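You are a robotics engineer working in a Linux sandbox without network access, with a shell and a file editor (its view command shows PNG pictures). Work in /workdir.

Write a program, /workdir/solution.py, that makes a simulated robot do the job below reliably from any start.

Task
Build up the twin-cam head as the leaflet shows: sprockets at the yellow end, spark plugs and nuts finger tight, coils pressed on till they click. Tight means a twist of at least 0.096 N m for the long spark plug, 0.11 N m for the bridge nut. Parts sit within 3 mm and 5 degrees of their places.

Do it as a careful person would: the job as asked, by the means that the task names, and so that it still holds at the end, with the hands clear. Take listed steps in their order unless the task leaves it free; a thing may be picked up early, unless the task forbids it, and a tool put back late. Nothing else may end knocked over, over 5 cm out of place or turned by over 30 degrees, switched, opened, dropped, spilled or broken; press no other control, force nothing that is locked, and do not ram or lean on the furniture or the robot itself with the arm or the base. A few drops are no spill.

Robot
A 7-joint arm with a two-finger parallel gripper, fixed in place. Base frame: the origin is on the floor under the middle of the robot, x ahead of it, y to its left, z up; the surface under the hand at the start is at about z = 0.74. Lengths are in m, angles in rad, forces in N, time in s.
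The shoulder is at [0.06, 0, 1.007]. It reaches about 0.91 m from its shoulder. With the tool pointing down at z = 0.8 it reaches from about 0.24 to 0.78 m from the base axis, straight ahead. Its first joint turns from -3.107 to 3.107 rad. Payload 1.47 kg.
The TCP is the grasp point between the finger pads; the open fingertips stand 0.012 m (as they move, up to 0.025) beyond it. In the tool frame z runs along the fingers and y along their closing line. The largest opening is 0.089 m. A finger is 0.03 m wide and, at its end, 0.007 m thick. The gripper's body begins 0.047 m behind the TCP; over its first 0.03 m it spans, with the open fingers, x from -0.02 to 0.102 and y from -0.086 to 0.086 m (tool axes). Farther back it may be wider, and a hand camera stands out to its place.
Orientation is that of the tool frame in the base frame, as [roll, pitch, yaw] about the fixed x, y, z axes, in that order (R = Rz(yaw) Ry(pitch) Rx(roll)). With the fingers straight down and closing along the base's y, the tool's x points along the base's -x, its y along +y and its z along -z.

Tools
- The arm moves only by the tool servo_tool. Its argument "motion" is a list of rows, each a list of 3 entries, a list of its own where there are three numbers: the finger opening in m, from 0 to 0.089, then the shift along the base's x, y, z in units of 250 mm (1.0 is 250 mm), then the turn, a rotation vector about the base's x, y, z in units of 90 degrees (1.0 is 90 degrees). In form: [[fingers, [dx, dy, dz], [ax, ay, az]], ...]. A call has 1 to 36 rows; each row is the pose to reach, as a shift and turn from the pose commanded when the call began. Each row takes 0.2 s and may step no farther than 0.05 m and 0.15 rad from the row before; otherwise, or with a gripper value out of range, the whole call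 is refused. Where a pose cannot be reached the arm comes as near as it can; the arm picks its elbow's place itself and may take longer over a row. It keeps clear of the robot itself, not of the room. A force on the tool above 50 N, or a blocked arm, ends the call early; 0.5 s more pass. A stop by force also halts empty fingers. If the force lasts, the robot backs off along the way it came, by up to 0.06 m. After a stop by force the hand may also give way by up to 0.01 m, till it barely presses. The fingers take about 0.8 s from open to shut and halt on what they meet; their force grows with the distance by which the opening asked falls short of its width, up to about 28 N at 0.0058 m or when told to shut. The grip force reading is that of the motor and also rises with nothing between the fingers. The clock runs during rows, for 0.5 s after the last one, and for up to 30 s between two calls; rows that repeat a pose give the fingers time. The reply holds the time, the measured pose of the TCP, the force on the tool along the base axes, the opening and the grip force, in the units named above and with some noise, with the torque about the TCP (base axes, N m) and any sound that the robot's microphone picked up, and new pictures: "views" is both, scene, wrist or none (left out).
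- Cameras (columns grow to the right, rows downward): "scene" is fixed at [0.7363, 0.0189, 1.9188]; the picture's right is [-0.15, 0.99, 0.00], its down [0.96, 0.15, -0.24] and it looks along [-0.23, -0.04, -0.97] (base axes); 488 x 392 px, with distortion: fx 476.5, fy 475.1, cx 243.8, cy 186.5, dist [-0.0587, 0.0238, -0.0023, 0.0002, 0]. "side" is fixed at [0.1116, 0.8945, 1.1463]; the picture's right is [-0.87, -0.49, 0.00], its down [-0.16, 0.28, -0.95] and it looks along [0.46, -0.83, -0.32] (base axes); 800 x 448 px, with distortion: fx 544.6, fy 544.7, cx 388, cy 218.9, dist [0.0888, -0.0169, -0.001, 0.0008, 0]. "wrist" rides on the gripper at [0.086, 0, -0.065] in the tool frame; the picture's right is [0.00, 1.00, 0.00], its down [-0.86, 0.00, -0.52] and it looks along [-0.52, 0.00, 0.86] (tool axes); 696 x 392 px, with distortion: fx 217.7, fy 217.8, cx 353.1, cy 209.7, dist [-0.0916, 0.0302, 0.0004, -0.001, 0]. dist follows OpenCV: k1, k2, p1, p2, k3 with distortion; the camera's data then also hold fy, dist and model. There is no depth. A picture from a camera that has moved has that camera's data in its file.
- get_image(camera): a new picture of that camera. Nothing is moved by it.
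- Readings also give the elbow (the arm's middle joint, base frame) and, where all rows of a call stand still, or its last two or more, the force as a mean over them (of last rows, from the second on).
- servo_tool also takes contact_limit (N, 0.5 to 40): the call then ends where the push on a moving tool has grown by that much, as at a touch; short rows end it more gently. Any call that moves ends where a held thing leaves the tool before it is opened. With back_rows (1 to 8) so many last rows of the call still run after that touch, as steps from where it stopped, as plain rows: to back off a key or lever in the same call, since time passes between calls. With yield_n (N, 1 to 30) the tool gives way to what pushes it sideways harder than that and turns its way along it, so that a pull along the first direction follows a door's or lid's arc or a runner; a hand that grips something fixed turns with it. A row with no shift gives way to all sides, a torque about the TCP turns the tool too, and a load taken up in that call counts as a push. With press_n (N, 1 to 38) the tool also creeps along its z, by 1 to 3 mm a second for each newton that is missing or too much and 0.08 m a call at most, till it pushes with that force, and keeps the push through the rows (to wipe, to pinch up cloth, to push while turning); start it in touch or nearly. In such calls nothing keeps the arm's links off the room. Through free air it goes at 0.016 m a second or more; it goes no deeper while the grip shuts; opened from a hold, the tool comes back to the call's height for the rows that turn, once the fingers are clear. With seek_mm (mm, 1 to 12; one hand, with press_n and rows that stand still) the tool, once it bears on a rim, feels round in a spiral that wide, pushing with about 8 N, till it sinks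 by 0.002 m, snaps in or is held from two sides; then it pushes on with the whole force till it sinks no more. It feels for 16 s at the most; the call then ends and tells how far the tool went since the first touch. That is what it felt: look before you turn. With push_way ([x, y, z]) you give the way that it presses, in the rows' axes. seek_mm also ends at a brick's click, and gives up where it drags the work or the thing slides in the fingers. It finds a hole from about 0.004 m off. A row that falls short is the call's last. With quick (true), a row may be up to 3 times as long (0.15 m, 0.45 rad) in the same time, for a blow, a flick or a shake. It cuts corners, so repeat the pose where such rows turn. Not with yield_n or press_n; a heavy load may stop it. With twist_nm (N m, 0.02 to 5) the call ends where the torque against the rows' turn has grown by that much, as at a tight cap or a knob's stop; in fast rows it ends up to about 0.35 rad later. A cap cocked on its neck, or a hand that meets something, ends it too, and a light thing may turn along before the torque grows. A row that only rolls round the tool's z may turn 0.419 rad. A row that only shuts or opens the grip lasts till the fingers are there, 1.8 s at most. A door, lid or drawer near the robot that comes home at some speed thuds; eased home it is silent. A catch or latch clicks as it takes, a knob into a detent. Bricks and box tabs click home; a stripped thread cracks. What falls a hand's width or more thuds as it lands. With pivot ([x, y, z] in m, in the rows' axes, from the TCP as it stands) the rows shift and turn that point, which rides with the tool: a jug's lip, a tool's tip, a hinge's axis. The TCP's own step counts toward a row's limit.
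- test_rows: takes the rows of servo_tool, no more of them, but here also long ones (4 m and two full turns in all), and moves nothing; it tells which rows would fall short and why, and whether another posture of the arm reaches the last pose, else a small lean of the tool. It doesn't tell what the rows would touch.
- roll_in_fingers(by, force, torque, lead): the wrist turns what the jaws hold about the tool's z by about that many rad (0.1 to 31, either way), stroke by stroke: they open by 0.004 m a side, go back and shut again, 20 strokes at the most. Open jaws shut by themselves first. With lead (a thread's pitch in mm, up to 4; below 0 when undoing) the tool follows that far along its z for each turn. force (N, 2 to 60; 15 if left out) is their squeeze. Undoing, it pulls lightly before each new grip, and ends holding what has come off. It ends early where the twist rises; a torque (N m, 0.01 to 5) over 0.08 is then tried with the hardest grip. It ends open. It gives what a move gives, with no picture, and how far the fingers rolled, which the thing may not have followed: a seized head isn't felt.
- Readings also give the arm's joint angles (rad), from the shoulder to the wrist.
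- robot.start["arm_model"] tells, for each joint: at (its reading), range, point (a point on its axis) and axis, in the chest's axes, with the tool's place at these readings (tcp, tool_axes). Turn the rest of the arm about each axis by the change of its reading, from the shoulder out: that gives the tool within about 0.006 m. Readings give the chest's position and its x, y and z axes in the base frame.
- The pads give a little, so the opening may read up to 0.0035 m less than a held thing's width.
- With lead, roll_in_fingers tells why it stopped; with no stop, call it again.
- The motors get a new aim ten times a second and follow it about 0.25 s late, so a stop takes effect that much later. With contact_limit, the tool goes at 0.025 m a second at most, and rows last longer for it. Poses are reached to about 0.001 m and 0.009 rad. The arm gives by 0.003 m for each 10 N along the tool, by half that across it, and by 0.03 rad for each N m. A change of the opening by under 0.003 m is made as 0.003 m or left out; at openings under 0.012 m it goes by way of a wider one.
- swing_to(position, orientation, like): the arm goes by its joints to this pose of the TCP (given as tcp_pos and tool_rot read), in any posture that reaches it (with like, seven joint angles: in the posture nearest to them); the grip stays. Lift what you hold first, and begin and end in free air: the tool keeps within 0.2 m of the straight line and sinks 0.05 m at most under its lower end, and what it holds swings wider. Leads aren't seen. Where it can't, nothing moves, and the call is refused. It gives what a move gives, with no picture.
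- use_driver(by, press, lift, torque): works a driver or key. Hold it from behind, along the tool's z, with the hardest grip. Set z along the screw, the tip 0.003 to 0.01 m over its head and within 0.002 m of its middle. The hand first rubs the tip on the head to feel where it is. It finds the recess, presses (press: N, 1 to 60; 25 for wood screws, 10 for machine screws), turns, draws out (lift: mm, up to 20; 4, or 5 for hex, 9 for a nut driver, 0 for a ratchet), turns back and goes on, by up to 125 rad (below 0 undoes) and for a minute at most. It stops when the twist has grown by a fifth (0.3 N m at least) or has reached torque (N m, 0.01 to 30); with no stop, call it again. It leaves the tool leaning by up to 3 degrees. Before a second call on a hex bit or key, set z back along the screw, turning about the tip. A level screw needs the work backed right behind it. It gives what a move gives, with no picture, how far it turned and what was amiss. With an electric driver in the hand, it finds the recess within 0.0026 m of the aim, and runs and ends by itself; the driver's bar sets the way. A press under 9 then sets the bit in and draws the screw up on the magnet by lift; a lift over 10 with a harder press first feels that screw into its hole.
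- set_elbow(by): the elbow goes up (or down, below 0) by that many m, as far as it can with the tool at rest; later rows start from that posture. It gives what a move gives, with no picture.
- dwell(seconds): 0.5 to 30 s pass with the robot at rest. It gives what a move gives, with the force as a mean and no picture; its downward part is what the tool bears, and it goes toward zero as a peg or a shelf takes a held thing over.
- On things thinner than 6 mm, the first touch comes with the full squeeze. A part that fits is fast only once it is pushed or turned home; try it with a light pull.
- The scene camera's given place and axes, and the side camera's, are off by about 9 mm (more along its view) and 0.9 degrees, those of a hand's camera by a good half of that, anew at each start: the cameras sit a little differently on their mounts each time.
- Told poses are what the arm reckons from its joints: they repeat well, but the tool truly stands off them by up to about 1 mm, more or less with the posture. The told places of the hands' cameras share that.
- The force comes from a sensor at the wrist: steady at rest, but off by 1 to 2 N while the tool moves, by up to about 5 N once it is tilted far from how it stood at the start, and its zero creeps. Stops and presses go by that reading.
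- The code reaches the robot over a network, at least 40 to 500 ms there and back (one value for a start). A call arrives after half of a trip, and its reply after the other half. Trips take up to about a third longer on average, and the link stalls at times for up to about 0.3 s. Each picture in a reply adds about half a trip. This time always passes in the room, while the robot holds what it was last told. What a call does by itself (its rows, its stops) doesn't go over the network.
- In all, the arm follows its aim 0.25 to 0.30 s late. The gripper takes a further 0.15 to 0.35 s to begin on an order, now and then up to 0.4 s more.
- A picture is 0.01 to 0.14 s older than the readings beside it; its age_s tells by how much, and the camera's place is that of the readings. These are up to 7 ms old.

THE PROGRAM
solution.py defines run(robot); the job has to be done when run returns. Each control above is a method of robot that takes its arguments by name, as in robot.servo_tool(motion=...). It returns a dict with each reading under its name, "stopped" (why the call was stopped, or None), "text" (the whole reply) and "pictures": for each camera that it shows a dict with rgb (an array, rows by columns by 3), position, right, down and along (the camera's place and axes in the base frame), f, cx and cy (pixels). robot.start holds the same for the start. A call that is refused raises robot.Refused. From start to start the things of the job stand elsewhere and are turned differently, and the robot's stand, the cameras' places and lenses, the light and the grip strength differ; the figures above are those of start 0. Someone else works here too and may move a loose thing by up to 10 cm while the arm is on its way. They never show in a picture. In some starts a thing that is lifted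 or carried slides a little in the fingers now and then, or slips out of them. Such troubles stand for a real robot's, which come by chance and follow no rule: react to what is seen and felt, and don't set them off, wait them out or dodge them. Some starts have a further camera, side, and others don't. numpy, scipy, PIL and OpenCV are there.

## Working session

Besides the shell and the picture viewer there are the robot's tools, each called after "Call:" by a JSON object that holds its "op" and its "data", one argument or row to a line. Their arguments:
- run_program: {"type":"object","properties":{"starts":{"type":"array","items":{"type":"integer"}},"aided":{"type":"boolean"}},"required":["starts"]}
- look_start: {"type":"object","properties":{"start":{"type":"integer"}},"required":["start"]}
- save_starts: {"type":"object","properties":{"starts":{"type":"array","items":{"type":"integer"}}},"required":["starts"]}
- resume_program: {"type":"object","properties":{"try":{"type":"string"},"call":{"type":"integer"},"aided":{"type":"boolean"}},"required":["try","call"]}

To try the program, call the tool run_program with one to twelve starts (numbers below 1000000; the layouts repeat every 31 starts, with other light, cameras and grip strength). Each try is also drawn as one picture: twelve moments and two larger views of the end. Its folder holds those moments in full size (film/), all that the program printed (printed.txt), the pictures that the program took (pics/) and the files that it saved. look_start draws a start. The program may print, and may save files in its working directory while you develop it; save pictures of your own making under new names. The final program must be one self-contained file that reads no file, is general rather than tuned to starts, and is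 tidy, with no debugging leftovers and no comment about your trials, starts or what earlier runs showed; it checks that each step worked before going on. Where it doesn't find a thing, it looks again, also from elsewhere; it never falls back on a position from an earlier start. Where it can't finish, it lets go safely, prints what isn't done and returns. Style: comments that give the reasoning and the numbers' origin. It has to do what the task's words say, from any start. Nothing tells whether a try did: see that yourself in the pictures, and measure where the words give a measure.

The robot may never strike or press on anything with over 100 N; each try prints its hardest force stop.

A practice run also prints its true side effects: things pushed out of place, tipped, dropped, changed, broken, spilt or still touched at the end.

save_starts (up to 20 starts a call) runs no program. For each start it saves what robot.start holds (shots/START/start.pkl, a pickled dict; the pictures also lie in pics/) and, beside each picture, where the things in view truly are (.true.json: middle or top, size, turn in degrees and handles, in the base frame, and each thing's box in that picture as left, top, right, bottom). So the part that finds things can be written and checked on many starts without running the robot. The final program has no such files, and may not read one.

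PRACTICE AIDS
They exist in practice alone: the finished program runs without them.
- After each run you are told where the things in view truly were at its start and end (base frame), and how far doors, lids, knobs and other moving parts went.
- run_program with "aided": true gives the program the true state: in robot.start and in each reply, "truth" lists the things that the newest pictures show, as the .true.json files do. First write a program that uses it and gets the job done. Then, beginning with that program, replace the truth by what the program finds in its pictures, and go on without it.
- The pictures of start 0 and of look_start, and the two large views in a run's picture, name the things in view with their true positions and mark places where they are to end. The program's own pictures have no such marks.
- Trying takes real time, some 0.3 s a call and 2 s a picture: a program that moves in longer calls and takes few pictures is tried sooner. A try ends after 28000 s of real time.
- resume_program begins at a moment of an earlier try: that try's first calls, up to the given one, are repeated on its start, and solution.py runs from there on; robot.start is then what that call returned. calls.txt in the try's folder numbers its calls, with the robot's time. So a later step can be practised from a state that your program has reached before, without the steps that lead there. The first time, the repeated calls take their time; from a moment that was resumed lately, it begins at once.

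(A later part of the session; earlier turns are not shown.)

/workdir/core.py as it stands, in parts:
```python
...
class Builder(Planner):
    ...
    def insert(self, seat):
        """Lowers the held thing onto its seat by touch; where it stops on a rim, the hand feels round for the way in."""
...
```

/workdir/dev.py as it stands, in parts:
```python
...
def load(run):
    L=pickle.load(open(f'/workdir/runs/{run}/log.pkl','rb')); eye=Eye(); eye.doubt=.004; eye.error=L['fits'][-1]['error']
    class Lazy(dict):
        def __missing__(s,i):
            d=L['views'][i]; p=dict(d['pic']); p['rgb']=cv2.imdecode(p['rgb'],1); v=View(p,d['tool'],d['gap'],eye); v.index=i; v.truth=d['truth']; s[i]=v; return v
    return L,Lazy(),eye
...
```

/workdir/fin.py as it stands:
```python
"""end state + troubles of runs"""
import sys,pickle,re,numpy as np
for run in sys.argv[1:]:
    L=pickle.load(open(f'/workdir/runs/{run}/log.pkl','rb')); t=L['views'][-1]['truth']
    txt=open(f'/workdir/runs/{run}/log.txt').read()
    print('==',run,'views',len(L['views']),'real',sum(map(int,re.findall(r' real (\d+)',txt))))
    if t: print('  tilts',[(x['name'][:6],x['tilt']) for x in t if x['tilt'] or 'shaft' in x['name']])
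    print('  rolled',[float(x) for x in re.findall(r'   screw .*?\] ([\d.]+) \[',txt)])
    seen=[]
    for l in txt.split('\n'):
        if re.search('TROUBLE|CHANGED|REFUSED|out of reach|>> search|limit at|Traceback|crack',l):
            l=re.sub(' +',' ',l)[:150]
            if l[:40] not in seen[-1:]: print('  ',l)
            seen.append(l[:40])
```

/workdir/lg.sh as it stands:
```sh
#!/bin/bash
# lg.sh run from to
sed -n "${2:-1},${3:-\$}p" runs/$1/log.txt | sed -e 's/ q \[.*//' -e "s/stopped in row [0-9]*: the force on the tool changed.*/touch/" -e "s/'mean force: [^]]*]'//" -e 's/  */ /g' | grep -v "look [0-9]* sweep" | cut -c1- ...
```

```bash
cd /workdir; python3 fin.py $(ls runs | grep ^022); grep -h rss runs/022*/log.txt | awk '{print $4}' | sort -n | tail -1
```

```text
== 022_start3 views 185 real 2711
  tilts [('inlet ', 17), ('exhaus', 0)]
  rolled [25.0, 25.05, 37.99, 37.64, 35.64, 37.86]
== 022_start4 views 136 real 1223
  tilts [('inlet ', 0), ('exhaus', 0), ('pencil', 86), ('pencil', 82)]
  rolled [25.09, 25.03]
    grip [79] kept 0.54 best 0.83 gap 0.0276 CHANGED [1.5 1.2 6. ] [ 5.6 -5.6 0. ]
   !! TROUBLE take the bridge is not where it was expected 944
   >> search bridge BRIDGE [0.5017 0.2572 0.7522] z[0. 0. 1.] x[0.1 1. 0. ] 946
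   !! TROUBLE bring there is no way to take the bridge 1050
== 022_start6 views 93 real 913
  tilts [('inlet ', 0), ('exhaus', 0), ('pencil', 77), ('pencil', 86)]
  rolled [25.02, 24.98]
   !! TROUBLE take the fingers touched something beside the tappet 654
   !! TROUBLE bring there is no way to take the tappet 785
== 022_start7 views 180 real 2917
  tilts [('inlet ', 0), ('exhaus', 0)]
  rolled [25.38, 25.03, 37.62, 37.6, 49.7, 38.04]
    grip [30] kept 0.49 best 0.74 gap 0.028 CHANGED [0.6 0.4 2. ] [ 0.8 -2.9 0. ]
    grip [31] kept 0.42 best 0.7 gap 0.028 CHANGED [0.5 0.1 0. ] [-1. 3.7 -0. ]
== 022_start8 views 187 real 3292
  tilts [('inlet ', 0), ('exhaus', 0)]
  rolled [25.02, 25.07, 37.6, 37.24, 38.2, 50.37]
    grip [61] kept 0.69 best 0.9 gap 0.0281 CHANGED [0.6 1.2 1.7] [-1.4 1.4 -0. ]
    grip [66] kept 0.73 best 0.95 gap 0.0277 CHANGED [0.7 0.4 2.5] [ 1.4 -5.1 0. ]
    grip [74] kept 0.52 best 0.89 gap 0.0277 CHANGED [0.8 0.4 3.7] [-0.3 1. -0. ]
== 022_start9 views 182 real 2679
  tilts [('inlet ', 0), ('exhaus', 3)]
  rolled [25.0, 25.05, 37.64, 37.6, 38.09, 37.9]
   !! TROUBLE insert it slipped out of the fingers 320
   >> search tappet F_TAPPET [0.6358 0.0177 0.8601] z[-0. 0.01 1. ] x[1. 0. 0.] 322
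    grip [90] kept 0.65 best 0.89 gap 0.0276 CHANGED [1.9 0.9 5.1] [ 4.3 -7.5 -0. ]
    grip [114] kept 0.41 best 0.72 gap 0.0183 CHANGED [-0.7 0. 1.5] [ 0.2 -4.1 -0. ]
    grip [126] kept 0.55 best 0.79 gap 0.0181 CHANGED [-0.4 0.5 4.2] [-0. -0.7 0. ]
419
```

```bash
cd /workdir; n=$(grep -n "TROUBLE" runs/022_start4/log.txt | head -1 | cut -d: -f1); ./lg.sh 022_start4 $((n-12)) $((n+44)) | grep -v "look [0-9]* exa" | cut -c1-170; grep -E "^    (bridge|leaflet|tray)" runs/022_start4/log.txt
```

```text
 fit 384 look_over head [104] [0.6201 0.0505 0.8209] d [-0. 0.5 -0.1] [ 0. 0. -0.1] share 0.93
 look 105 confirm 923 [0.6801 0.0466 0.9609]
 fit 385 confirm exhaust camshaft [104, 105] [0.6653 0.0496 0.8478] d [-0.2 -0.3 -0.1] [ 0. 0. -0.] share 0.76
 real 72 rss 378
>> fill 12 bridge 923
 look 106 locate 931 [0.4664 0.2372 0.8317]
 fit 386 locate bridge [106] [0.5016 0.2569 0.7524] d [ 0.4 -0.6 0.2] [0. 0. 0.1] share 0.98
>> take BRIDGE [0.5016 0.2569 0.7524] z[0. 0. 1.] x[0.1 1. 0. ] hand[ 0. -0. -1.] twist -54 mounts True 931
 look 107 take 936 [0.5018 0.257 0.8368]
 fit 387 take bridge [107] [0.5017 0.2577 0.7525] d [0.1 0.8 0.1] [ 0. 0. -0.1] share 0.95
 fit 388 take bridge [106, 107] [0.5017 0.2572 0.7522] d [ 0.1 0.3 -0.1] [ 0. 0. -0.1] share 0.94
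 shut [0.5019 0.2571 0.7762] gap 0.0 F [-0.3, 0.4, 0.0] T [-0.05, -0.02, 0.0] []
!! TROUBLE take the bridge is not where it was expected 944
>> free_hand 944
>> search bridge BRIDGE [0.5017 0.2572 0.7522] z[0. 0. 1.] x[0.1 1. 0. ] 946
 look 108 <lambda> 951 [0.4667 0.2368 0.9707]
 look 109 search 954 [0.5114 0.2861 0.8511]
>> examine BRIDGE [0.5463 0.3075 0.752 ] z[0. 0. 1.] x[0.06 1. 0. ] 954
 fit 389 examine bridge [109, 110, 111, 112] [0.5468 0.3073 0.7518] d [-0.4 0.3 -0.2] [0.2 2.2 0.1] share 0.79
 fit 390 examine bridge [109, 110, 111, 112] [0.5469 0.3073 0.7518] d [-0.4 0.3 -0.2] [0.2 2.3 0.1] share 0.78
 fit 391 examine bridge [109, 110, 111, 112] [0.5474 0.3081 0.751 ] d [0.1 1.1 1.1] [-0.6 -8.3 0.2] share 0.46
 fit 392 examine bridge [109, 110, 111, 112] [0.5473 0.3082 0.7511] d [-0. 1.2 1.1] [-0.5 -7.7 0.3] share 0.46
 fit 393 examine bridge [109, 110, 111, 112] [0.547 0.3075 0.7517] d [-0.3 0.4 -3.2] [-0.1 1. 0.1] share 0.7
 fit 394 examine bridge [109, 110, 111, 112] [0.5469 0.3075 0.7517] d [-0.4 0.5 -3.3] [-0.1 1.2 0.1] share 0.7
 fit 395 examine bridge [109, 110, 111, 112] [0.5468 0.3073 0.7518] d [-0.4 0.3 -0.2] [0.2 2.2 0.1] share 0.79
 fit 396 flattened bridge [109, 110, 111, 112] [0.5472 0.3074 0.7518] d [ 0.3 0.1 -0.2] [ 0. -0. 0.] share 0.77
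 found F_BRIDGE [0.5472 0.3074 0.7518] z[0. 0. 1.] x[ 0.07 1. -0. ] 0.79
 look 113 locate 979 [0.5129 0.2862 0.8316]
>> examine F_BRIDGE [0.5472 0.3074 0.7518] z[0. 0. 1.] x[ 0.07 1. -0. ] 979
 fit 397 examine bridge [113, 114, 115, 116] [0.5469 0.3072 0.7516] d [-0.2 -0.2 -0.4] [0.1 1.8 0.6] share 0.78
 fit 398 examine bridge [113, 114, 115, 116] [0.5469 0.3072 0.7516] d [-0.2 -0.1 -0.4] [0.1 1.8 0.6] share 0.78
 fit 399 examine bridge [113, 114, 115, 116] [0.5474 0.3081 0.7506] d [0.2 0.7 0.7] [-0.1 -8.9 0.7] share 0.45
 fit 400 examine bridge [113, 114, 115, 116] [0.5463 0.3078 0.751 ] d [-0.9 0.4 1.1] [ 1.6 -1.7 0.9] share 0.45
 fit 401 examine bridge [113, 114, 115, 116] [0.5471 0.3074 0.7517] d [-0. -0. -3.3] [-0.2 -0.2 0.5] share 0.67
 fit 402 examine bridge [113, 114, 115, 116] [0.5472 0.3073 0.7517] d [ 0. -0.1 -3.3] [-0.2 -0.4 0.5] share 0.67
 fit 403 examine bridge [113, 114, 115, 116] [0.5469 0.3072 0.7516] d [ 0.3 0.3 -0.3] [0.1 1.8 0.1] share 0.79
 fit 404 examine bridge [113, 114, 115, 116] [0.5472 0.3072 0.7517] d [ 0. -0.2 -0.1] [-0. 0. -0.1] share 0.75
 fit 405 flattened bridge [113, 114, 115, 116] [0.5471 0.3073 0.7517] d [-0. 0. -0.2] [-0. -0. 0.] share 0.74
 found F_BRIDGE [0.5471 0.3073 0.7517] z[-0. -0. 1.] x[0.07 1. 0. ] 0.75
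>> take F_BRIDGE [0.5471 0.3073 0.7517] z[-0. -0. 1.] x[0.07 1. 0. ] hand[ 0. -0. -1.] twist -54 mounts True 1002
 look 117 take 1009 [0.5474 0.3071 0.8351]
 fit 406 take bridge [117] [0.5473 0.308 0.7519] d [0.2 0.7 0.2] [ 0. 0. -0.1] share 0.72
 fit 407 take bridge [113, 114, 115, 116, 117] [0.5472 0.3074 0.7516] d [ 0. 0.1 -0.1] [ 0. 0. -0.1] share 0.74
 shut [0.5471 0.307 0.7762] gap 0.0178 F [0.2, 0.9, -0.5] T [0.03, -0.01, -0.02] []
 look 118 take 1019 [0.547 0.3077 0.7889]
 grip [118] kept 0.8 best 0.94 gap 0.0178 
 look 119 carry 1025 [0.6205 0.1414 0.926 ]
 grip [119] kept 0.8 best 0.8 gap 0.0178 
 stop feel 1030 [0.6213, 0.1423, 0.8843] F [-0.4, 0.6, -0.1] g 0.0178 touch
 insert [0.6197 0.1418 0.8842] gap 0.0234 F [0.1, 0.8, 0.0] T [-0.11, 0.02, 0.0] []
 look 120 look_over 1038 [0.5804 0.0459 0.9598]
    leaflet [0.8425 0.0755 0.741 ] 6
    tray [0.688  0.3495 0.741 ] 90
    bridge [0.5012 0.2574 0.7522] 84
    bridge [0.5447 0.571  0.7518] 150
```

```bash
cd /workdir && n=$(grep -n "TROUBLE" runs/022_start6/log.txt | head -1 | cut -d: -f1); ./lg.sh 022_start6 $((n-10)) $((n+14)) | cut -c1-170; grep -E "^    (leaflet|tray)|^eye" runs/022_start6/log.txt; cat > /tmp/a.py <<'E'
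import sys; sys.path.insert(0,'/workdir')
from dev import *
L,V,eye=load('022_start3')
last=None
for i,d in enumerate(L['views']):
    x=[(x['centre'],x['yaw'],x['tilt']) for x in d['truth'] or [] if 'inlet' in x['name']]
    if x and x!=last: print(i,d['who'],round(d['time']),x,np.round(d['tool'][:3,2],2)); last=x
E
python3 /tmp/a.py
```

```text
 fit 235 confirm tappet [62, 63] [ 0.6153 -0.0421 0.8178] d [ 0.1 -0.7 -2.2] [0. 0. 0.] share 0.86
 real 61 rss 346
>> fill 8 tappet 626
 look 64 locate 638 [ 0.6633 -0.0082 0.8791]
 fit 236 locate tappet [64] [ 0.7041 -0.0079 0.754 ] d [0.5 0.9 0. ] [0. 0. 0.] share 0.98
>> take TAPPET [ 0.7041 -0.0079 0.754 ] z[0. 0. 1.] x[1. 0. 0.] hand[ 0.26 -0. -0.97] twist -1 mounts False 638
 look 65 take 650 [ 0.6813 -0.0082 0.8368]
 fit 237 take tappet [65] [ 0.7045 -0.0082 0.7539] d [ 0.3 -0.3 -0. ] [0. 0. 0.] share 0.97
 fit 238 take tappet [64, 65] [ 0.7043 -0.0082 0.7539] d [ 0.2 -0.3 -0.1] [0. 0. 0.] share 0.95
 stop feel 654 [0.6903, -0.0078, 0.8099] F [-0.1, 0.1, 1.1] g 0.0378 touch
!! TROUBLE take the fingers touched something beside the tappet 654
>> free_hand 654
 look 66 locate 662 [ 0.6639 -0.0077 0.8787]
 fit 239 locate tappet [66] [ 0.7041 -0.008 0.7539] d [-0.3 0.1 -0. ] [0. 0. 0.] share 0.97
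>> take TAPPET [ 0.7041 -0.008 0.7539] z[0. 0. 1.] x[1. 0. 0.] hand[-0.13 -0.22 -0.97] twist 121 mounts False 662
 look 67 take 677 [0.7144 0.0106 0.8372]
 fit 240 take tappet [67] [ 0.7038 -0.0088 0.7539] d [-0.3 -0.7 -0. ] [0. 0. 0.] share 0.92
 fit 241 take tappet [66, 67] [ 0.7039 -0.0083 0.7537] d [-0.1 -0.3 -0.2] [0. 0. 0.] share 0.94
 shut [ 0.7079 -0.0031 0.7786] gap 0.0275 F [-0.2, 0.4, 0.4] T [-0.09, -0.06, 0.04] []
 look 68 take 688 [ 0.7065 -0.0023 0.7931]
 grip [68] kept 0.64 best 0.69 gap 0.0275 
>> put_down [0.526 0.151 0.754] z[0. 0. 1.] 688
 look 69 carry 698 [0.5198 0.1489 0.7913]
 stop feel 700 [0.5205, 0.1499, 0.7789] F [-0.4, 0.0, 0.7] g 0.0275 touch
 look 70 locate 708 [0.4872 0.1389 0.8332]
eye [ 0.0041 -0.     -0.0036  0.0061  0.0151 -0.0043] table 0.741 head [ 0.57   -0.0993  0.821 ] -89.93
    leaflet [ 0.76  -0.083  0.741] 0
    tray [0.639  0.1995 0.741 ] 90
0 sweep 7 [([0.58, -0.314, 0.783], -112.0, 0)] [ 0.29  0.43 -0.86]
108 take 988 [([0.579, -0.314, 0.811], -112.0, 1)] [ 0.    0.01 -1.  ]
109 carry 995 [([0.525, -0.018, 0.87], -90.0, 0)] [-0.    0.01 -1.  ]
110 look_over 1010 [([0.525, -0.018, 0.847], -90.0, 0)] [ 0.51 -0.   -0.86]
146 look_over 1568 [([0.525, -0.019, 0.848], -90.0, 14)] [ 0.52 -0.   -0.86]
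151 look_over 1787 [([0.525, -0.019, 0.847], -90.0, 16)] [ 0.51 -0.   -0.86]
178 line_up 2067 [([0.525, -0.019, 0.847], -90.0, 17)] [ 0.81  0.06 -0.59]
```

```bash
cd /workdir && ls && wc -l src/*.py && cat build.sh && cat wrapper.py && cat src/a_geometry.py src/b_models.py
```

```text
__pycache__
ba0.py
ba1.py
build.sh
core.py
data.py
dev.py
ef.py
exp1.py
fin.py
kin0.py
lg.sh
lib0.py
lib1.py
m5.py
mock.py
ov.py
pics
runs
shots
solution.py
src
src_016
src_017
src_018
start0
t1.py
t2.py
t2b.py
t2c.py
t3.py
t4.py
t5.py
t6.py
t7.py
t8.py
t9.py
tr.py
v
v004.npy
viz.py
wrapper.py
x004.npy
   173 src/a_geometry.py
   321 src/b_models.py
   286 src/c_vision.py
   214 src/d_arm.py
   253 src/e_bench.py
   202 src/e_finder.py
   168 src/f_grips.py
   314 src/g_job.py
  1931 total
#!/bin/sh
cd /workdir && cat src/[a-z]_*.py > core.py
import sys; sys.path.insert(0,'/workdir')
import dev
def run(robot): dev.main(robot)
"""Builds up the twin-cam head in the leaflet's order: plugs, tappets, camshafts, bridges, nuts, coils.

All seeing is done with the wrist camera. Every thing has a small model: a colour pattern that finds it
in pictures laid flat onto the table, edges that fix its pose, and solids that the hand has to keep clear
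of. Sizes were measured in close pictures and are written in mm; poses are 4 x 4 matrices in m.
"""
import heapq
from contextlib import suppress
from dataclasses import dataclass, field, replace
from functools import cached_property, lru_cache
from itertools import islice, product

import cv2
import numpy as np
from scipy import fft, ndimage, sparse
from scipy.optimize import least_squares
from scipy.sparse.csgraph import dijkstra
from scipy.spatial.transform import Rotation

MM = 0.001
DEG = np.pi / 180
X, Y, Z = np.eye(3)
inv = np.linalg.inv
norm = np.linalg.norm


class Trouble(Exception):
    """A step did not work out."""


class Short(Trouble):
    """The arm could not take a pose from the posture it was in."""


class Gone(Trouble):
    """A thing is not where it was expected."""

    def __init__(self, thing):
        super().__init__(f"the {thing.kind.name} is not where it was expected")
        self.thing = thing


class Missing(Exception):
    """A thing is nowhere to be seen."""


# ---------------------------------------------------------------- frames and solids

def pose(position=(0, 0, 0), rotation=(0, 0, 0)):
    T = np.eye(4)
    T[:3, :3] = Rotation.from_rotvec(rotation).as_matrix()
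    T[:3, 3] = position
    return T


def shift(x=0.0, y=0.0, z=0.0):
    return pose((x * MM, y * MM, z * MM))


def raised(T, mm):
    return shift(z=mm) @ T


def turn(axis, angle):
    return pose(rotation=axis * angle)


def nudged(T, step):
    """T moved by six numbers in its own frame: a shift and a rotation vector."""
    return T @ pose(step[:3], step[3:])


def apply(T, points):
    return points @ T[:3, :3].T + T[:3, 3]


def spin(A, B):
    """The rotation vector, in base axes, that takes A's orientation to B's."""
    return Rotation.from_matrix(B[:3, :3] @ A[:3, :3].T).as_rotvec()


def between(A, B, share):
    T = pose(rotation=spin(A, B) * share) @ A
    T[:3, 3] = A[:3, 3] + share * (B[:3, 3] - A[:3, 3])
    return T


def heading(T):
    return np.arctan2(T[1, 0], T[0, 0])


def apart(A, B):
    return norm(A[:3, 3] - B[:3, 3])


def wrapped(angle):
    return (angle + np.pi) % (2 * np.pi) - np.pi


def unit(v):
    return v / (norm(v, axis=-1, keepdims=True) + 1e-12)


# A solid is (pose, half sizes, whether it is a cylinder about its own z).

def box(x, y, z):
    spans = np.sort(np.array([x, y, z], float)) * MM
    return pose(spans.mean(1)), (spans[:, 1] - spans[:, 0]) / 2, False


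def post(radius, z, x=0, y=0):
    return shift(x, y, np.mean(z)), np.array([radius, radius, abs(z[1] - z[0]) / 2]) * MM, True


def shaft(radius, x):
    return placed(turn(Y, np.pi / 2), [post(radius, x)])[0]


def placed(T, solids):
    return [(T @ S, half, is_round) for S, half, is_round in solids]


def distance(points, solids, horizon=0.03):
    """Signed distance from each point to the nearest solid, exact up to the horizon."""
    nearest = np.full(len(points), horizon)
    low, high = points.min(0) - horizon, points.max(0) + horizon
    for S, half, is_round in solids:
        extent = np.abs(S[:3, :3]) @ half
        if np.any(S[:3, 3] + extent < low) or np.any(S[:3, 3] - extent > high):
            continue
        q = np.abs((points - S[:3, 3]) @ S[:3, :3])
        d = np.c_[np.hypot(q[:, 0], q[:, 1]), q[:, 2]] - half[1:] if is_round else q - half
        nearest = np.minimum(nearest, norm(np.maximum(d, 0), axis=1) + np.minimum(d.max(1), 0))
    return nearest


def skin(solids, step):
    """Points all over the solids' faces, about a step apart."""
    points = []
    for S, half, is_round in solids:
        grid = np.stack(np.meshgrid(*[np.linspace(-1, 1, int(2 * h / step) + 2) for h in half]), -1).reshape(-1, 3)
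        grid = grid[np.abs(grid).max(1) > 0.999]
        if is_round:
            grid[:, :2] = unit(grid[:, :2]) * np.abs(grid[:, :2]).max(1, keepdims=True)
        points.append(apply(S, grid * half))
    return np.vstack(points)


# ---------------------------------------------------------------- the hand

TIP = 25.0                 # mm from the TCP to the fingertips at openings up to 30 mm
OPEN = 0.089
DOWN = turn(X, np.pi)      # fingers down, camera toward the base's +x


def tip_length(gap):
    """The fingers ride on 55 mm links, so their tips draw back from 25 to 12 mm as they open."""
    return np.sqrt(55 ** 2 - (gap / MM / 2 - 9) ** 2) - 30


@lru_cache(maxsize=None)
def hand_points(gap_mm):
    """Points on the fingers, linkage and body, and on the bulk behind them, in the tool frame."""
    tip, inner = tip_length(gap_mm * MM), gap_mm / 2
    fingers, links = [], []
    for s in (-1, 1):
        fingers += [box((-15, 15), (s * inner, s * (inner + 8)), (tip - 4, tip)),
                    box((-15, 15), (s * inner, s * (inner + 11.5)), (tip - 42, tip - 5))]
        links += [box((-15, 15), (s * (inner + 2), s * (inner + 24)), (tip - 56, tip - 38)),
                  box((-15, 15), (s * (inner + 5), s * (inner + 48)), (tip - 75, tip - 52))]
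    palm = [box((-20, 37), (-52, 52), (-90, -47))]
    bulk = [box((60, 105), (-48, 48), (-90, -47)), box((-58, 105), (-62, 62), (-150, -90)), post(58, (-300, -150))]
    return np.vstack([skin(fingers, 0.004), skin(links + palm, 0.007)]), skin(bulk, 0.014)


# ---------------------------------------------------------------- models of the things

COLOURS = ("light", "blue", "yellow", "rosy", "green", "wood", "brass", "red", "grey", "dark")


def edge(points, tangents, normals, colour, rising, radius=0.0):
    """Rows of point, tangent, normal, limb radius, colour and whether that rises (1) or falls (-1) along the normal.

    With 0, any change of that colour or of brightness will do."""
    rows = np.zeros((len(points), 12))
    rows[:, :3], rows[:, 3:6], rows[:, 6:9] = points * MM, tangents, normals
    rows[:, 9:] = radius * MM, COLOURS.index(colour), rising
    return rows


def ring(centre, radius, colour, rising, count=24, flare=0):
    """A level circle; flare tips its normals up or down, for the rim of an end face that may be seen from the side."""
    t = np.arange(count) * 2 * np.pi / count
    out = np.c_[np.cos(t), np.sin(t), 0 * t]
    return edge(centre + radius * out, np.cross(Z, out), out + flare * Z, colour, rising)


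def hoop(centre, axis, radius, toward, colour, rising, angles):
    """Points round a cylinder, where one material follows another along its axis."""
    t = np.array(angles)[:, None] * DEG
    out = np.cos(t) * toward + np.sin(t) * np.cross(axis, toward)
    return edge(centre + radius * out, np.cross(axis, out), axis, colour, rising)


def line(a, b, normal, colour, rising, count):
    return edge(np.linspace(a, b, count), unit(np.subtract(b, a)), normal, colour, rising)


def rectangle(x, y, z, colour, rising, count):
    """The four sides of a level face, short of its corners."""
    return np.vstack([line((x[0] + 2, at, z), (x[1] - 2, at, z), out, colour, rising, count) for at, out in zip(y, (-Y, Y))]
                     + [line((at, y[0] + 2, z), (at, y[1] - 2, z), out, colour, rising, count) for at, out in zip(x, (-X, X))])


def limbs(a, b, radius, colour, rising, count):
    """The two outlines of a cylinder; where they lie on it depends on the view."""
    return np.vstack([edge(np.linspace(a, b, count), unit(np.subtract(b, a)), 0, colour, rising, r)
                      for r in (radius, -radius)])


def patch(x, y):
    axes = [np.linspace(*span, int(abs(span[1] - span[0]) / 1.5) + 2) for span in (x, y)]
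    return np.stack(np.meshgrid(*axes), -1).reshape(-1, 2) * MM


def disc(outer, inner=0, x=0, y=0):
    points = patch((-outer, outer), (-outer, outer))
    r = norm(points, axis=1) / MM
    return points[(r >= inner) & (r <= outer)] + (x * MM, y * MM)


def border(x, y, start=3, width=6):
    """A band round a rectangle."""
    points = patch(np.add(x, (-start - width, start + width)), np.add(y, (-start - width, start + width)))
    outside = np.abs(points / MM - (np.mean(x), np.mean(y))) - (np.ptp(x) / 2, np.ptp(y) / 2)
    return points[outside.max(1) >= start]


@dataclass(eq=False)
class Kind:
    """How a part looks while it lies one way up, or, with stances, after a fall.

    pattern: (colour, mm over its support, weight, patches) as seen from above; a good match scores near 1.
    rest, stance: the origin's height over the support, and the orientation at yaw 0.
    turns: yaws (degrees) that look different from each other.
    loose: how far the pose may be from a match, as x, y, z (mm) and roll, pitch, yaw (degrees) in level axes.
    stances: the orientations in which it can come to rest."""
    name: str
    solids: list
    pattern: list
    rest: float = 0
    stance: np.ndarray = field(default_factory=pose)
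    turns: int = 360
    edges: np.ndarray = None
    loose: tuple = (5, 5, 0.4, 0, 0, 0)
    least: float = 0.45
    count: int = 1
    part: "Kind" = None
    stances: tuple = ()

    def __post_init__(self):
        self.part = self.part or self

    @cached_property
    def hull(self):
        return skin(self.solids, 0.006)


ON_ITS_SIDE, UPSIDE_DOWN = turn(Y, np.pi / 2), turn(X, np.pi)


def both(*values):
    return [s * v for v in values for s in (-1, 1)]


# The head's frame lies in the middle of its deck: x toward the yellow end, y toward the exhaust side.
DECK = 80
BORES = list(product(both(22, 58), both(45)))
WELLS = [(x, 0) for x in both(40)]
STUDS = list(product(both(92), both(68.5)))
DRAINS = list(product(both(73.5), both(19)))
HEAD = Kind(
    "head", rest=DECK, turns=180, loose=(5, 5, 0.4, 0, 0, 3), least=0.5,
    solids=[box((-103, 103), (-83, 83), (-DECK, 0))] + placed(shift(z=-40), [shaft(17, (-124, -100))])
    + [box((s * 83, s * 101), (-80, 80), (0, 27)) for s in (-1, 1)]
    + [box((-101, 101), (s * 73, s * 81), (0, 3)) for s in (-1, 1)]
    + [post(4, (27, 60), *at) for at in STUDS] + [post(14, (0, 4), *at) for at in WELLS],
    pattern=[("grey", DECK, 0.6, [patch((-98, 98), (-76, 76))]),
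             ("grey", DECK, -0.3, [border((-103, 103), (-83, 83), 8)]),
             ("light", DECK, 0.8, [disc(20, 16, *at) for at in BORES] + [disc(13, 9, *at) for at in WELLS]),
             ("light", DECK, -0.8, [disc(13.5, 9, *at) for at in BORES] + [disc(6, 0, *at) for at in WELLS] * 4)],
    edges=np.vstack([ring((*at, 0), 14.4, "light", 1) for at in BORES]
                    + [ring((*at, 0), 4.5, "light", 1, 12) for at in DRAINS]
                    + [ring((*at, 4), 7.15, "light", 1, 16) for at in WELLS]))

TAPPET = Kind(
    "tappet", rest=13, turns=0, count=8, solids=[post(14, (-13, 13))],
    pattern=[("grey", 26, 1.1, [disc(12)]), ("grey", 26, -1.6, [disc(22, 17)])],
    edges=np.vstack([ring((0, 0, 13), 13.9, "grey", -1, 32), ring((0, 0, 13), 11.7, "light", 1, 32)]))

NUT = Kind(
    "nut", rest=6, turns=0, count=4, least=0.3, solids=[post(9, (-6, -5)), post(7.2, (-5, 6))],
    pattern=[("brass", 6, 1.2, [disc(7)]), ("brass", 6, -2.0, [disc(19, 13)])],
    edges=np.vstack([ring((0, 0, 6), 4, "yellow", 1), ring((0, 0, -5.2), 9, "yellow", -1)]))

PLUG = Kind(
    "spark plug", rest=48, turns=0, count=2, least=0.3, loose=(5, 5, 0.4, 0.7, 0.7, 0),
    solids=[post(7, (-41, -24)), post(9.4, (-24, -3)), post(5.5, (-3, 33)), post(3, (33, 41))],
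    pattern=[(colour, h, weight, [points]) for h in (50, 62, 74) for colour, weight, points in
             (("grey", 0.3, disc(4)), ("grey", -0.35, disc(18, 12)), ("blue", 0.15, disc(4)), ("blue", -0.15, disc(18, 12)))],
    edges=np.vstack([limbs((0, 0, 1), (0, 0, 31), 5.5, "blue", -1, 16), limbs((0, 0, 35), (0, 0, 40), 3, "blue", 0, 4),
                     ring((0, 0, 41), 3, "blue", 0, 12)]))

BRIDGE = Kind(
    "bridge", rest=11, turns=180, count=2, loose=(5, 5, 0.4, 0, 0, 3),
    solids=[box((-80, 80), (-9, 9), (-11, 11)), box((-50, 50), (-3, 3), (11, 14))],
    pattern=[("grey", 22, 0.9, [patch((-78, 78), (-6, 6))]), ("grey", 22, -0.8, [patch((-80, 80), (s * 14, s * 19)) for s in (-1, 1)]),
             ("grey", 22, -0.2, [patch((s * 84, s * 90), (-7, 7)) for s in (-1, 1)]),
             ("light", 22, 0.25, [patch((s * 52, s * 61), (-5, 5)) for s in (-1, 1)]),
             ("light", 22, -0.25, [disc(3, 0, x) for x in both(68.5)])],
    edges=np.vstack([ring((x, 0, 11), 4.5, "light", 1) for x in both(68.5)]
                    + [line((-76, 9 * s, 11), (76, 9 * s, 11), s * Y, "grey", -1, 20) for s in (-1, 1)]
                    + [line((80 * s, -6, 11), (80 * s, 6, 11), s * X, "grey", -1, 5) for s in (-1, 1)]))

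# A camshaft's frame lies between the middle lobes, x toward the sprocket, the lobes' noses level.
LOBES = both(22, 58)
NECKS = [(-78, -67), (-49, -31), (-13, 13), (31, 49), (67, 76)]
LOBE_CIRCLES = [(x, y * np.sign(x), radius) for x in LOBES for y, radius in ((0, 15), (15.7, 6.3))]


def lobe_rims(x):
    """The rims of a lobe's two faces: base circle, nose, and the flanks, which touch both at 56 degrees from the nose."""
    angles = np.r_[np.linspace(-56, 56, 5), [56] * 5, np.linspace(56, 304, 12), [304] * 5] * DEG
    nose = np.r_[[1] * 5, np.linspace(1, 0, 7)[1:-1], [0] * 12, np.linspace(0, 1, 7)[1:-1]][:, None]
    out = np.sign(x) * np.c_[0 * angles, np.cos(angles), np.sin(angles)]
    points = x * X + (15 - 8.7 * nose) * out + 15.7 * nose * np.sign(x) * Y
    return np.vstack([edge(points + 6.1 * s * X, np.cross(X, out), out + s * X, "light", 0) for s in (-1, 1)])


def camshaft(name, has_phaser):
    solids = [shaft(9.2, (-105, 112)), shaft(12, (-105, -80)), shaft(16, (78, 106)), shaft(35.5, (112, 118)),
              shaft(27, (118, 135)) if has_phaser else shaft(6, (118, 124)), shaft(6, (118, 141 if has_phaser else 124))]
    solids += [placed(shift(x, y), [shaft(radius, (-6.1, 6.1))])[0] for x, y, radius in LOBE_CIRCLES]
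    solids += [placed(shift(x, 7.8 * np.sign(x)), [shaft(10.6, (-6.1, 6.1))])[0] for x in LOBES]
    pattern = [("grey", 42, 0.55, [patch((-100, 105), (-6, 6))]), ("grey", 38, -0.5, [patch((-100, 75), (s * 24, s * 29)) for s in (-1, 1)]),
               ("light", 50, 0.45, [patch((x - 5, x + 5), (-7, 7)) for x in LOBES + both(92)]),
               ("light", 46, -0.45, [patch((a + 2, b - 2), (-6, 6)) for a, b in NECKS]),
               ("dark", 42, 0.3, [patch((112, 118), (-30, 30))]),
               ("brass", 50, 0.15 if has_phaser else -0.3, [patch((122, 134), (-20, 20))])]
    edges = [limbs((a, 0, 0), (b, 0, 0), 9.2, "light", 1, (b - a) // 3) for a, b in NECKS]
    edges += [hoop((x + 6.1 * s, 0, 0), s * X, 14.9, Z, "light", -1, range(-24, 25, 12)) for x in LOBES for s in (-1, 1)]
    return Kind(name, solids, pattern, rest=36, edges=np.vstack(edges), loose=(5, 5, 10, 0, 6, 3))


INLET, EXHAUST = camshaft("inlet camshaft", True), camshaft("exhaust camshaft", False)

# A coil's frame lies at its middle, z toward its head, x toward the connector.
ROUND = range(0, 360, 15)
COIL = Kind(
    "coil", rest=16, count=2, loose=(6, 6, 8, 0, 10, 3), stance=ON_ITS_SIDE @ turn(Z, np.pi),
    solids=[post(10.75, (-47, -2)), post(11.2, (-2, 25)), box((-16, 16), (-13, 13), (26, 46)),
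            box((-13, 13), (-16, 16), (26, 46)), box((16, 27), (-8, 8), (29, 43))],
    pattern=[("red", 16, 0.75, [patch((-44, -5), (-7, 7))]), ("red", 16, -0.6, [border((-47, -2), (-11, 11))]),
             ("grey", 18, 0.3, [patch((1, 44), (-8, 8))]), ("wood", 18, -0.2, [patch((1, 44), (-8, 8))])],
    edges=np.vstack([limbs((0, 0, -45), (0, 0, -5), 10.75, "rosy", -1, 16), limbs((0, 0, 1), (0, 0, 22), 11.2, "light", 1, 7),
                     hoop((0, 0, -2), Z, 11, X, "rosy", -1, ROUND), hoop((0, 0, -47), -Z, 10.5, X, "rosy", -1, ROUND)]))
STANDING_COIL = replace(
    COIL, rest=59, stance=pose(), turns=0, loose=(5, 5, 5, 2, 2, 0), least=0.5,
    edges=np.vstack([COIL.edges, rectangle((-12, 12), (-12, 12), 47, "light", 0, 8), rectangle((16, 27), (-8, 8), 43, "light", 0, 5)]),
    pattern=[("grey", 104, 0.5, [disc(13)]), ("grey", 104, -0.4, [disc(36, 29)]), ("red", 24, 1.0, [disc(9)]),
             ("red", 24, -1.0, [disc(40, 30)])])

LYING_PLUG = replace(
    PLUG, rest=8, stance=ON_ITS_SIDE, turns=360, least=0.45,
    pattern=[("grey", 10, 0.8, [patch((-38, 34), (-3.5, 3.5))]), ("grey", 10, -0.8, [patch((-40, 40), (s * 13, s * 18)) for s in (-1, 1)]),
             ("light", 10, 0.3, [patch((0, 28), (-3, 3))]), ("light", 10, -0.3, [patch((-39, -26), (-4, 4))])])
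LOOKS = {INLET: [INLET], EXHAUST: [EXHAUST], BRIDGE: [BRIDGE], COIL: [COIL, STANDING_COIL], PLUG: [PLUG, LYING_PLUG],
         TAPPET: [TAPPET], NUT: [NUT]}


def fallen(part, stances, yaws, edges):
    """After a fall a thing may lie any way up and on any background, so all its edges count."""
    return replace(part, edges=np.vstack(edges), loose=(6, 6, 6, 10 * (part is not COIL), 10, 10),
                   stances=tuple(turn(Z, yaw * DEG) @ stance for stance in stances
                                 for yaw in (yaws if abs(stance[2, 2]) < 0.5 or part.turns else (0,))))


FACES = [turn(X, k * np.pi / 2) for k in range(4)]
FALLEN = {kind.part: kind for kind in [
    fallen(TAPPET, [pose(), ON_ITS_SIDE], range(0, 180, 30),
           [ring((0, 0, 13 * s), 13.9, "grey", 0, 32, s) for s in (-1, 1)] + [ring((0, 0, 13 * s), 11.9, "light", 1) for s in (-1, 1)]
           + [limbs((0, 0, -11), (0, 0, 11), 14, "grey", 0, 10)]),
    fallen(NUT, [pose(), UPSIDE_DOWN, ON_ITS_SIDE], range(0, 360, 30),
           [ring((0, 0, 6 * s), 4, "yellow", 1, 16) for s in (-1, 1)] + [limbs((0, 0, -3), (0, 0, 5), 6.9, "yellow", -1, 6),
            ring((0, 0, -5.5), 8.8, "yellow", -1, flare=-1), ring((0, 0, 6), 6.9, "yellow", -1, 16, 1)]),
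    fallen(PLUG, [ON_ITS_SIDE], (0, 180),
           [limbs((0, 0, 0), (0, 0, 30), 5.5, "grey", 0, 12), limbs((0, 0, -39), (0, 0, -26), 7, "light", 1, 8),
            limbs((0, 0, -23), (0, 0, -18), 9.4, "grey", 0, 3), limbs((0, 0, 35), (0, 0, 40), 3, "grey", 0, 3),
            hoop((0, 0, -41), -Z, 6.5, X, "light", 1, ROUND), hoop((0, 0, -24), Z, 7.5, X, "light", 1, ROUND)]),
    fallen(BRIDGE, FACES[:3], (0, 180),
           [ring((x, 0, z), 4.5, "light", 1) for x in both(68.5) for z in both(11)]
           + [line((-76, y, 11), (76, y, 11), (0, y, 11), "grey", 0, 20) for y in both(9)]
           + [line((a, y, -11), (b, y, -11), (0, y, -11), "grey", 0, (b - a) // 6) for y in both(9) for a, b in ((-78, -59), (-31, 31), (59, 78))]
           + [line((x, -6, -11), (x, 6, -11), X, "grey", 0, 4) for x in both(33, 57, 80)]
           + [line((x, -6, 11), (x, 6, 11), X, "grey", 0, 4) for x in both(80)]
           + [line((x, y, -8), (x, y, 8), X, "grey", 0, 4) for x in both(80) for y in both(9)]
           + [line((-48, y, 14), (48, y, 14), Y, "light", 0, 12) for y in both(3)]),
    fallen(COIL, [COIL.stance], (0, 180), [COIL.edges])]
    + [fallen(cam, [turn(X, roll * DEG) for roll in range(0, 360, 45)], (0, 180),
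              [limbs((a, 0, 0), (b, 0, 0), 9.2, "light", 1, (b - a) // 5) for a, b in NECKS]
              + [limbs((x - 5, y, 0), (x + 5, y, 0), radius, "grey", 0, 5) for x, y, radius in LOBE_CIRCLES]
              + [lobe_rims(x) for x in LOBES])
       for cam in (INLET, EXHAUST)]}

# What merely stands in the way.
TRAY = Kind("tray", [box((-121, 121), (-61, 61), (0, 16))], turns=180,
            pattern=[("wood", 14, 1, [patch((-118, 118), (-58, 58))]), ("wood", 14, -0.8, [border((-120, 120), (-60, 60))])])
CRADLE = Kind("cradle", [box((-105, 105), (-85, 85), (0, 10))] + [box((s * 83, s * 102), (-72, 72), (0, 43)) for s in (-1, 1)],
              turns=180, least=0.35,
              pattern=[("green", 10, -1, [patch((-102, 102), (-82, 82))]), ("wood", 10, -0.8, [border((-105, 105), (-85, 85))]),
                       ("wood", 10, 0.6, [patch((-102, 102), (-82, 82))]),
                       ("wood", 43, 0.4, [patch((s * 85, s * 100), (-68, 68)) for s in (-1, 1)])])
RACK = Kind("rack", [box((-126, 0), (-29, 29), (0, 24)), box((0, 126), (-29, 29), (0, 12))] + [post(5, (12, 42), x) for x in (31, 95)],
            pattern=[("wood", 24, 0.5, [patch((-124, -2), (-26, 26))]), ("wood", 12, 0.5, [patch((2, 124), (-26, 26))]),
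                     ("wood", 18, -0.8, [border((-126, 126), (-29, 29), 5)]),
                     ("grey", 50, 0.1, [disc(5, 0, x) for x in (-96, -36)])])
# An A3 sheet on a stand that leans back by 25 degrees; its frame lies in the middle of its lower edge, x behind it.
LEAFLET = Kind("leaflet", placed(turn(Y, 25 * DEG), [box((-3, 6), (-213, 213), (0, 305))]) + [box((0, 190), (-213, 213), (0, 8))],
               pattern=[("grey", h, weight / 3, [patch(np.add(x, 0.466 * h), y) for y in ys]) for h in (10, 60, 120)
                        for weight, x, ys in ((1, (2, 8), [(-205, 205)]), (-0.6, (0, 8), [(-235, -215), (215, 235)]))]
               + [("grey", 4, -0.6, [patch((-14, -4), (-205, 205))])])


@dataclass(eq=False)
class Seat:
    """A place on the head. turns are the yaws that the thing may go on at; entry is how far (mm) it sinks
    from the first touch it can make; release is by how many mm the fingers open to leave it."""
    part: Kind
    pose: np.ndarray
    turns: tuple
    entry: float
    release: float


# In the leaflet's order. Heights over the deck follow from the sizes: the plug as it stands on its thread,
# the nut on the stud's tip, the coil as it hangs loose on the plug.
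SEATS = ([Seat(PLUG, shift(*at, 33), ROUND, 38, 8) for at in WELLS]
         + [Seat(TAPPET, shift(*at, -1), ROUND, 14, 7) for at in BORES]
         + [Seat(INLET, shift(0, -45, 27), (0,), 14, 8), Seat(EXHAUST, shift(0, 45, 27), (0,), 14, 8)]
         + [Seat(BRIDGE, shift(x, 0, 38.5) @ turn(Z, np.pi / 2), (0, 180), 33, 6) for x in both(92)]
         + [Seat(NUT, shift(*at, 63.2), ROUND, 3, 8) for at in STUDS]
         + [Seat(COIL, shift(*at, 74.5) @ turn(Z, -np.pi / 2), ROUND, 42, 12) for at in WELLS])
PITCH = 1.25                # mm, of both threads
# The twist to stop at (N m: half as much again as is asked, to allow for the sensor), and the thread's length in turns.
THREADS = {PLUG: (0.15, 4), NUT: (0.17, 6)}


@dataclass(eq=False)
class Thing:
    kind: Kind
    pose: np.ndarray
    seat: Seat = None           # once it is on the head
    share: float = 0.0          # of its edges that matched when it was last examined
    rolled: float = 0.0         # rad that it has been screwed down
    is_squared: bool = False    # a coil that has been turned true on its plug
    has_clicked: bool = False
    tried: list = field(default_factory=list)       # tool poses that it has been gripped at

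    @property
    def part(self):
        return self.kind.part

    @property
    def solids(self):
        return placed(self.pose, self.kind.solids)

    @property
    def axis(self):
        return self.pose[:3, 0 if self.part in (INLET, EXHAUST, BRIDGE) else 2]

    @property
    def stands(self):
        return abs(self.axis[2]) > 0.75

    @property
    def level(self):
        """Its frame, turned so that z points about up and, where it lies, x along it."""
        if self.part is BRIDGE:
            return max((self.pose @ R for R in FACES + [ON_ITS_SIDE, inv(ON_ITS_SIDE)]), key=lambda T: T[2, 2])
        if self.stands:
            return self.pose @ turn(X, np.pi * (self.axis[2] < 0))
        T, side = self.pose.copy(), unit(np.cross(Z, self.axis))
        T[:3, :3] = np.c_[self.axis, side, np.cross(self.axis, side)]
        return T
```

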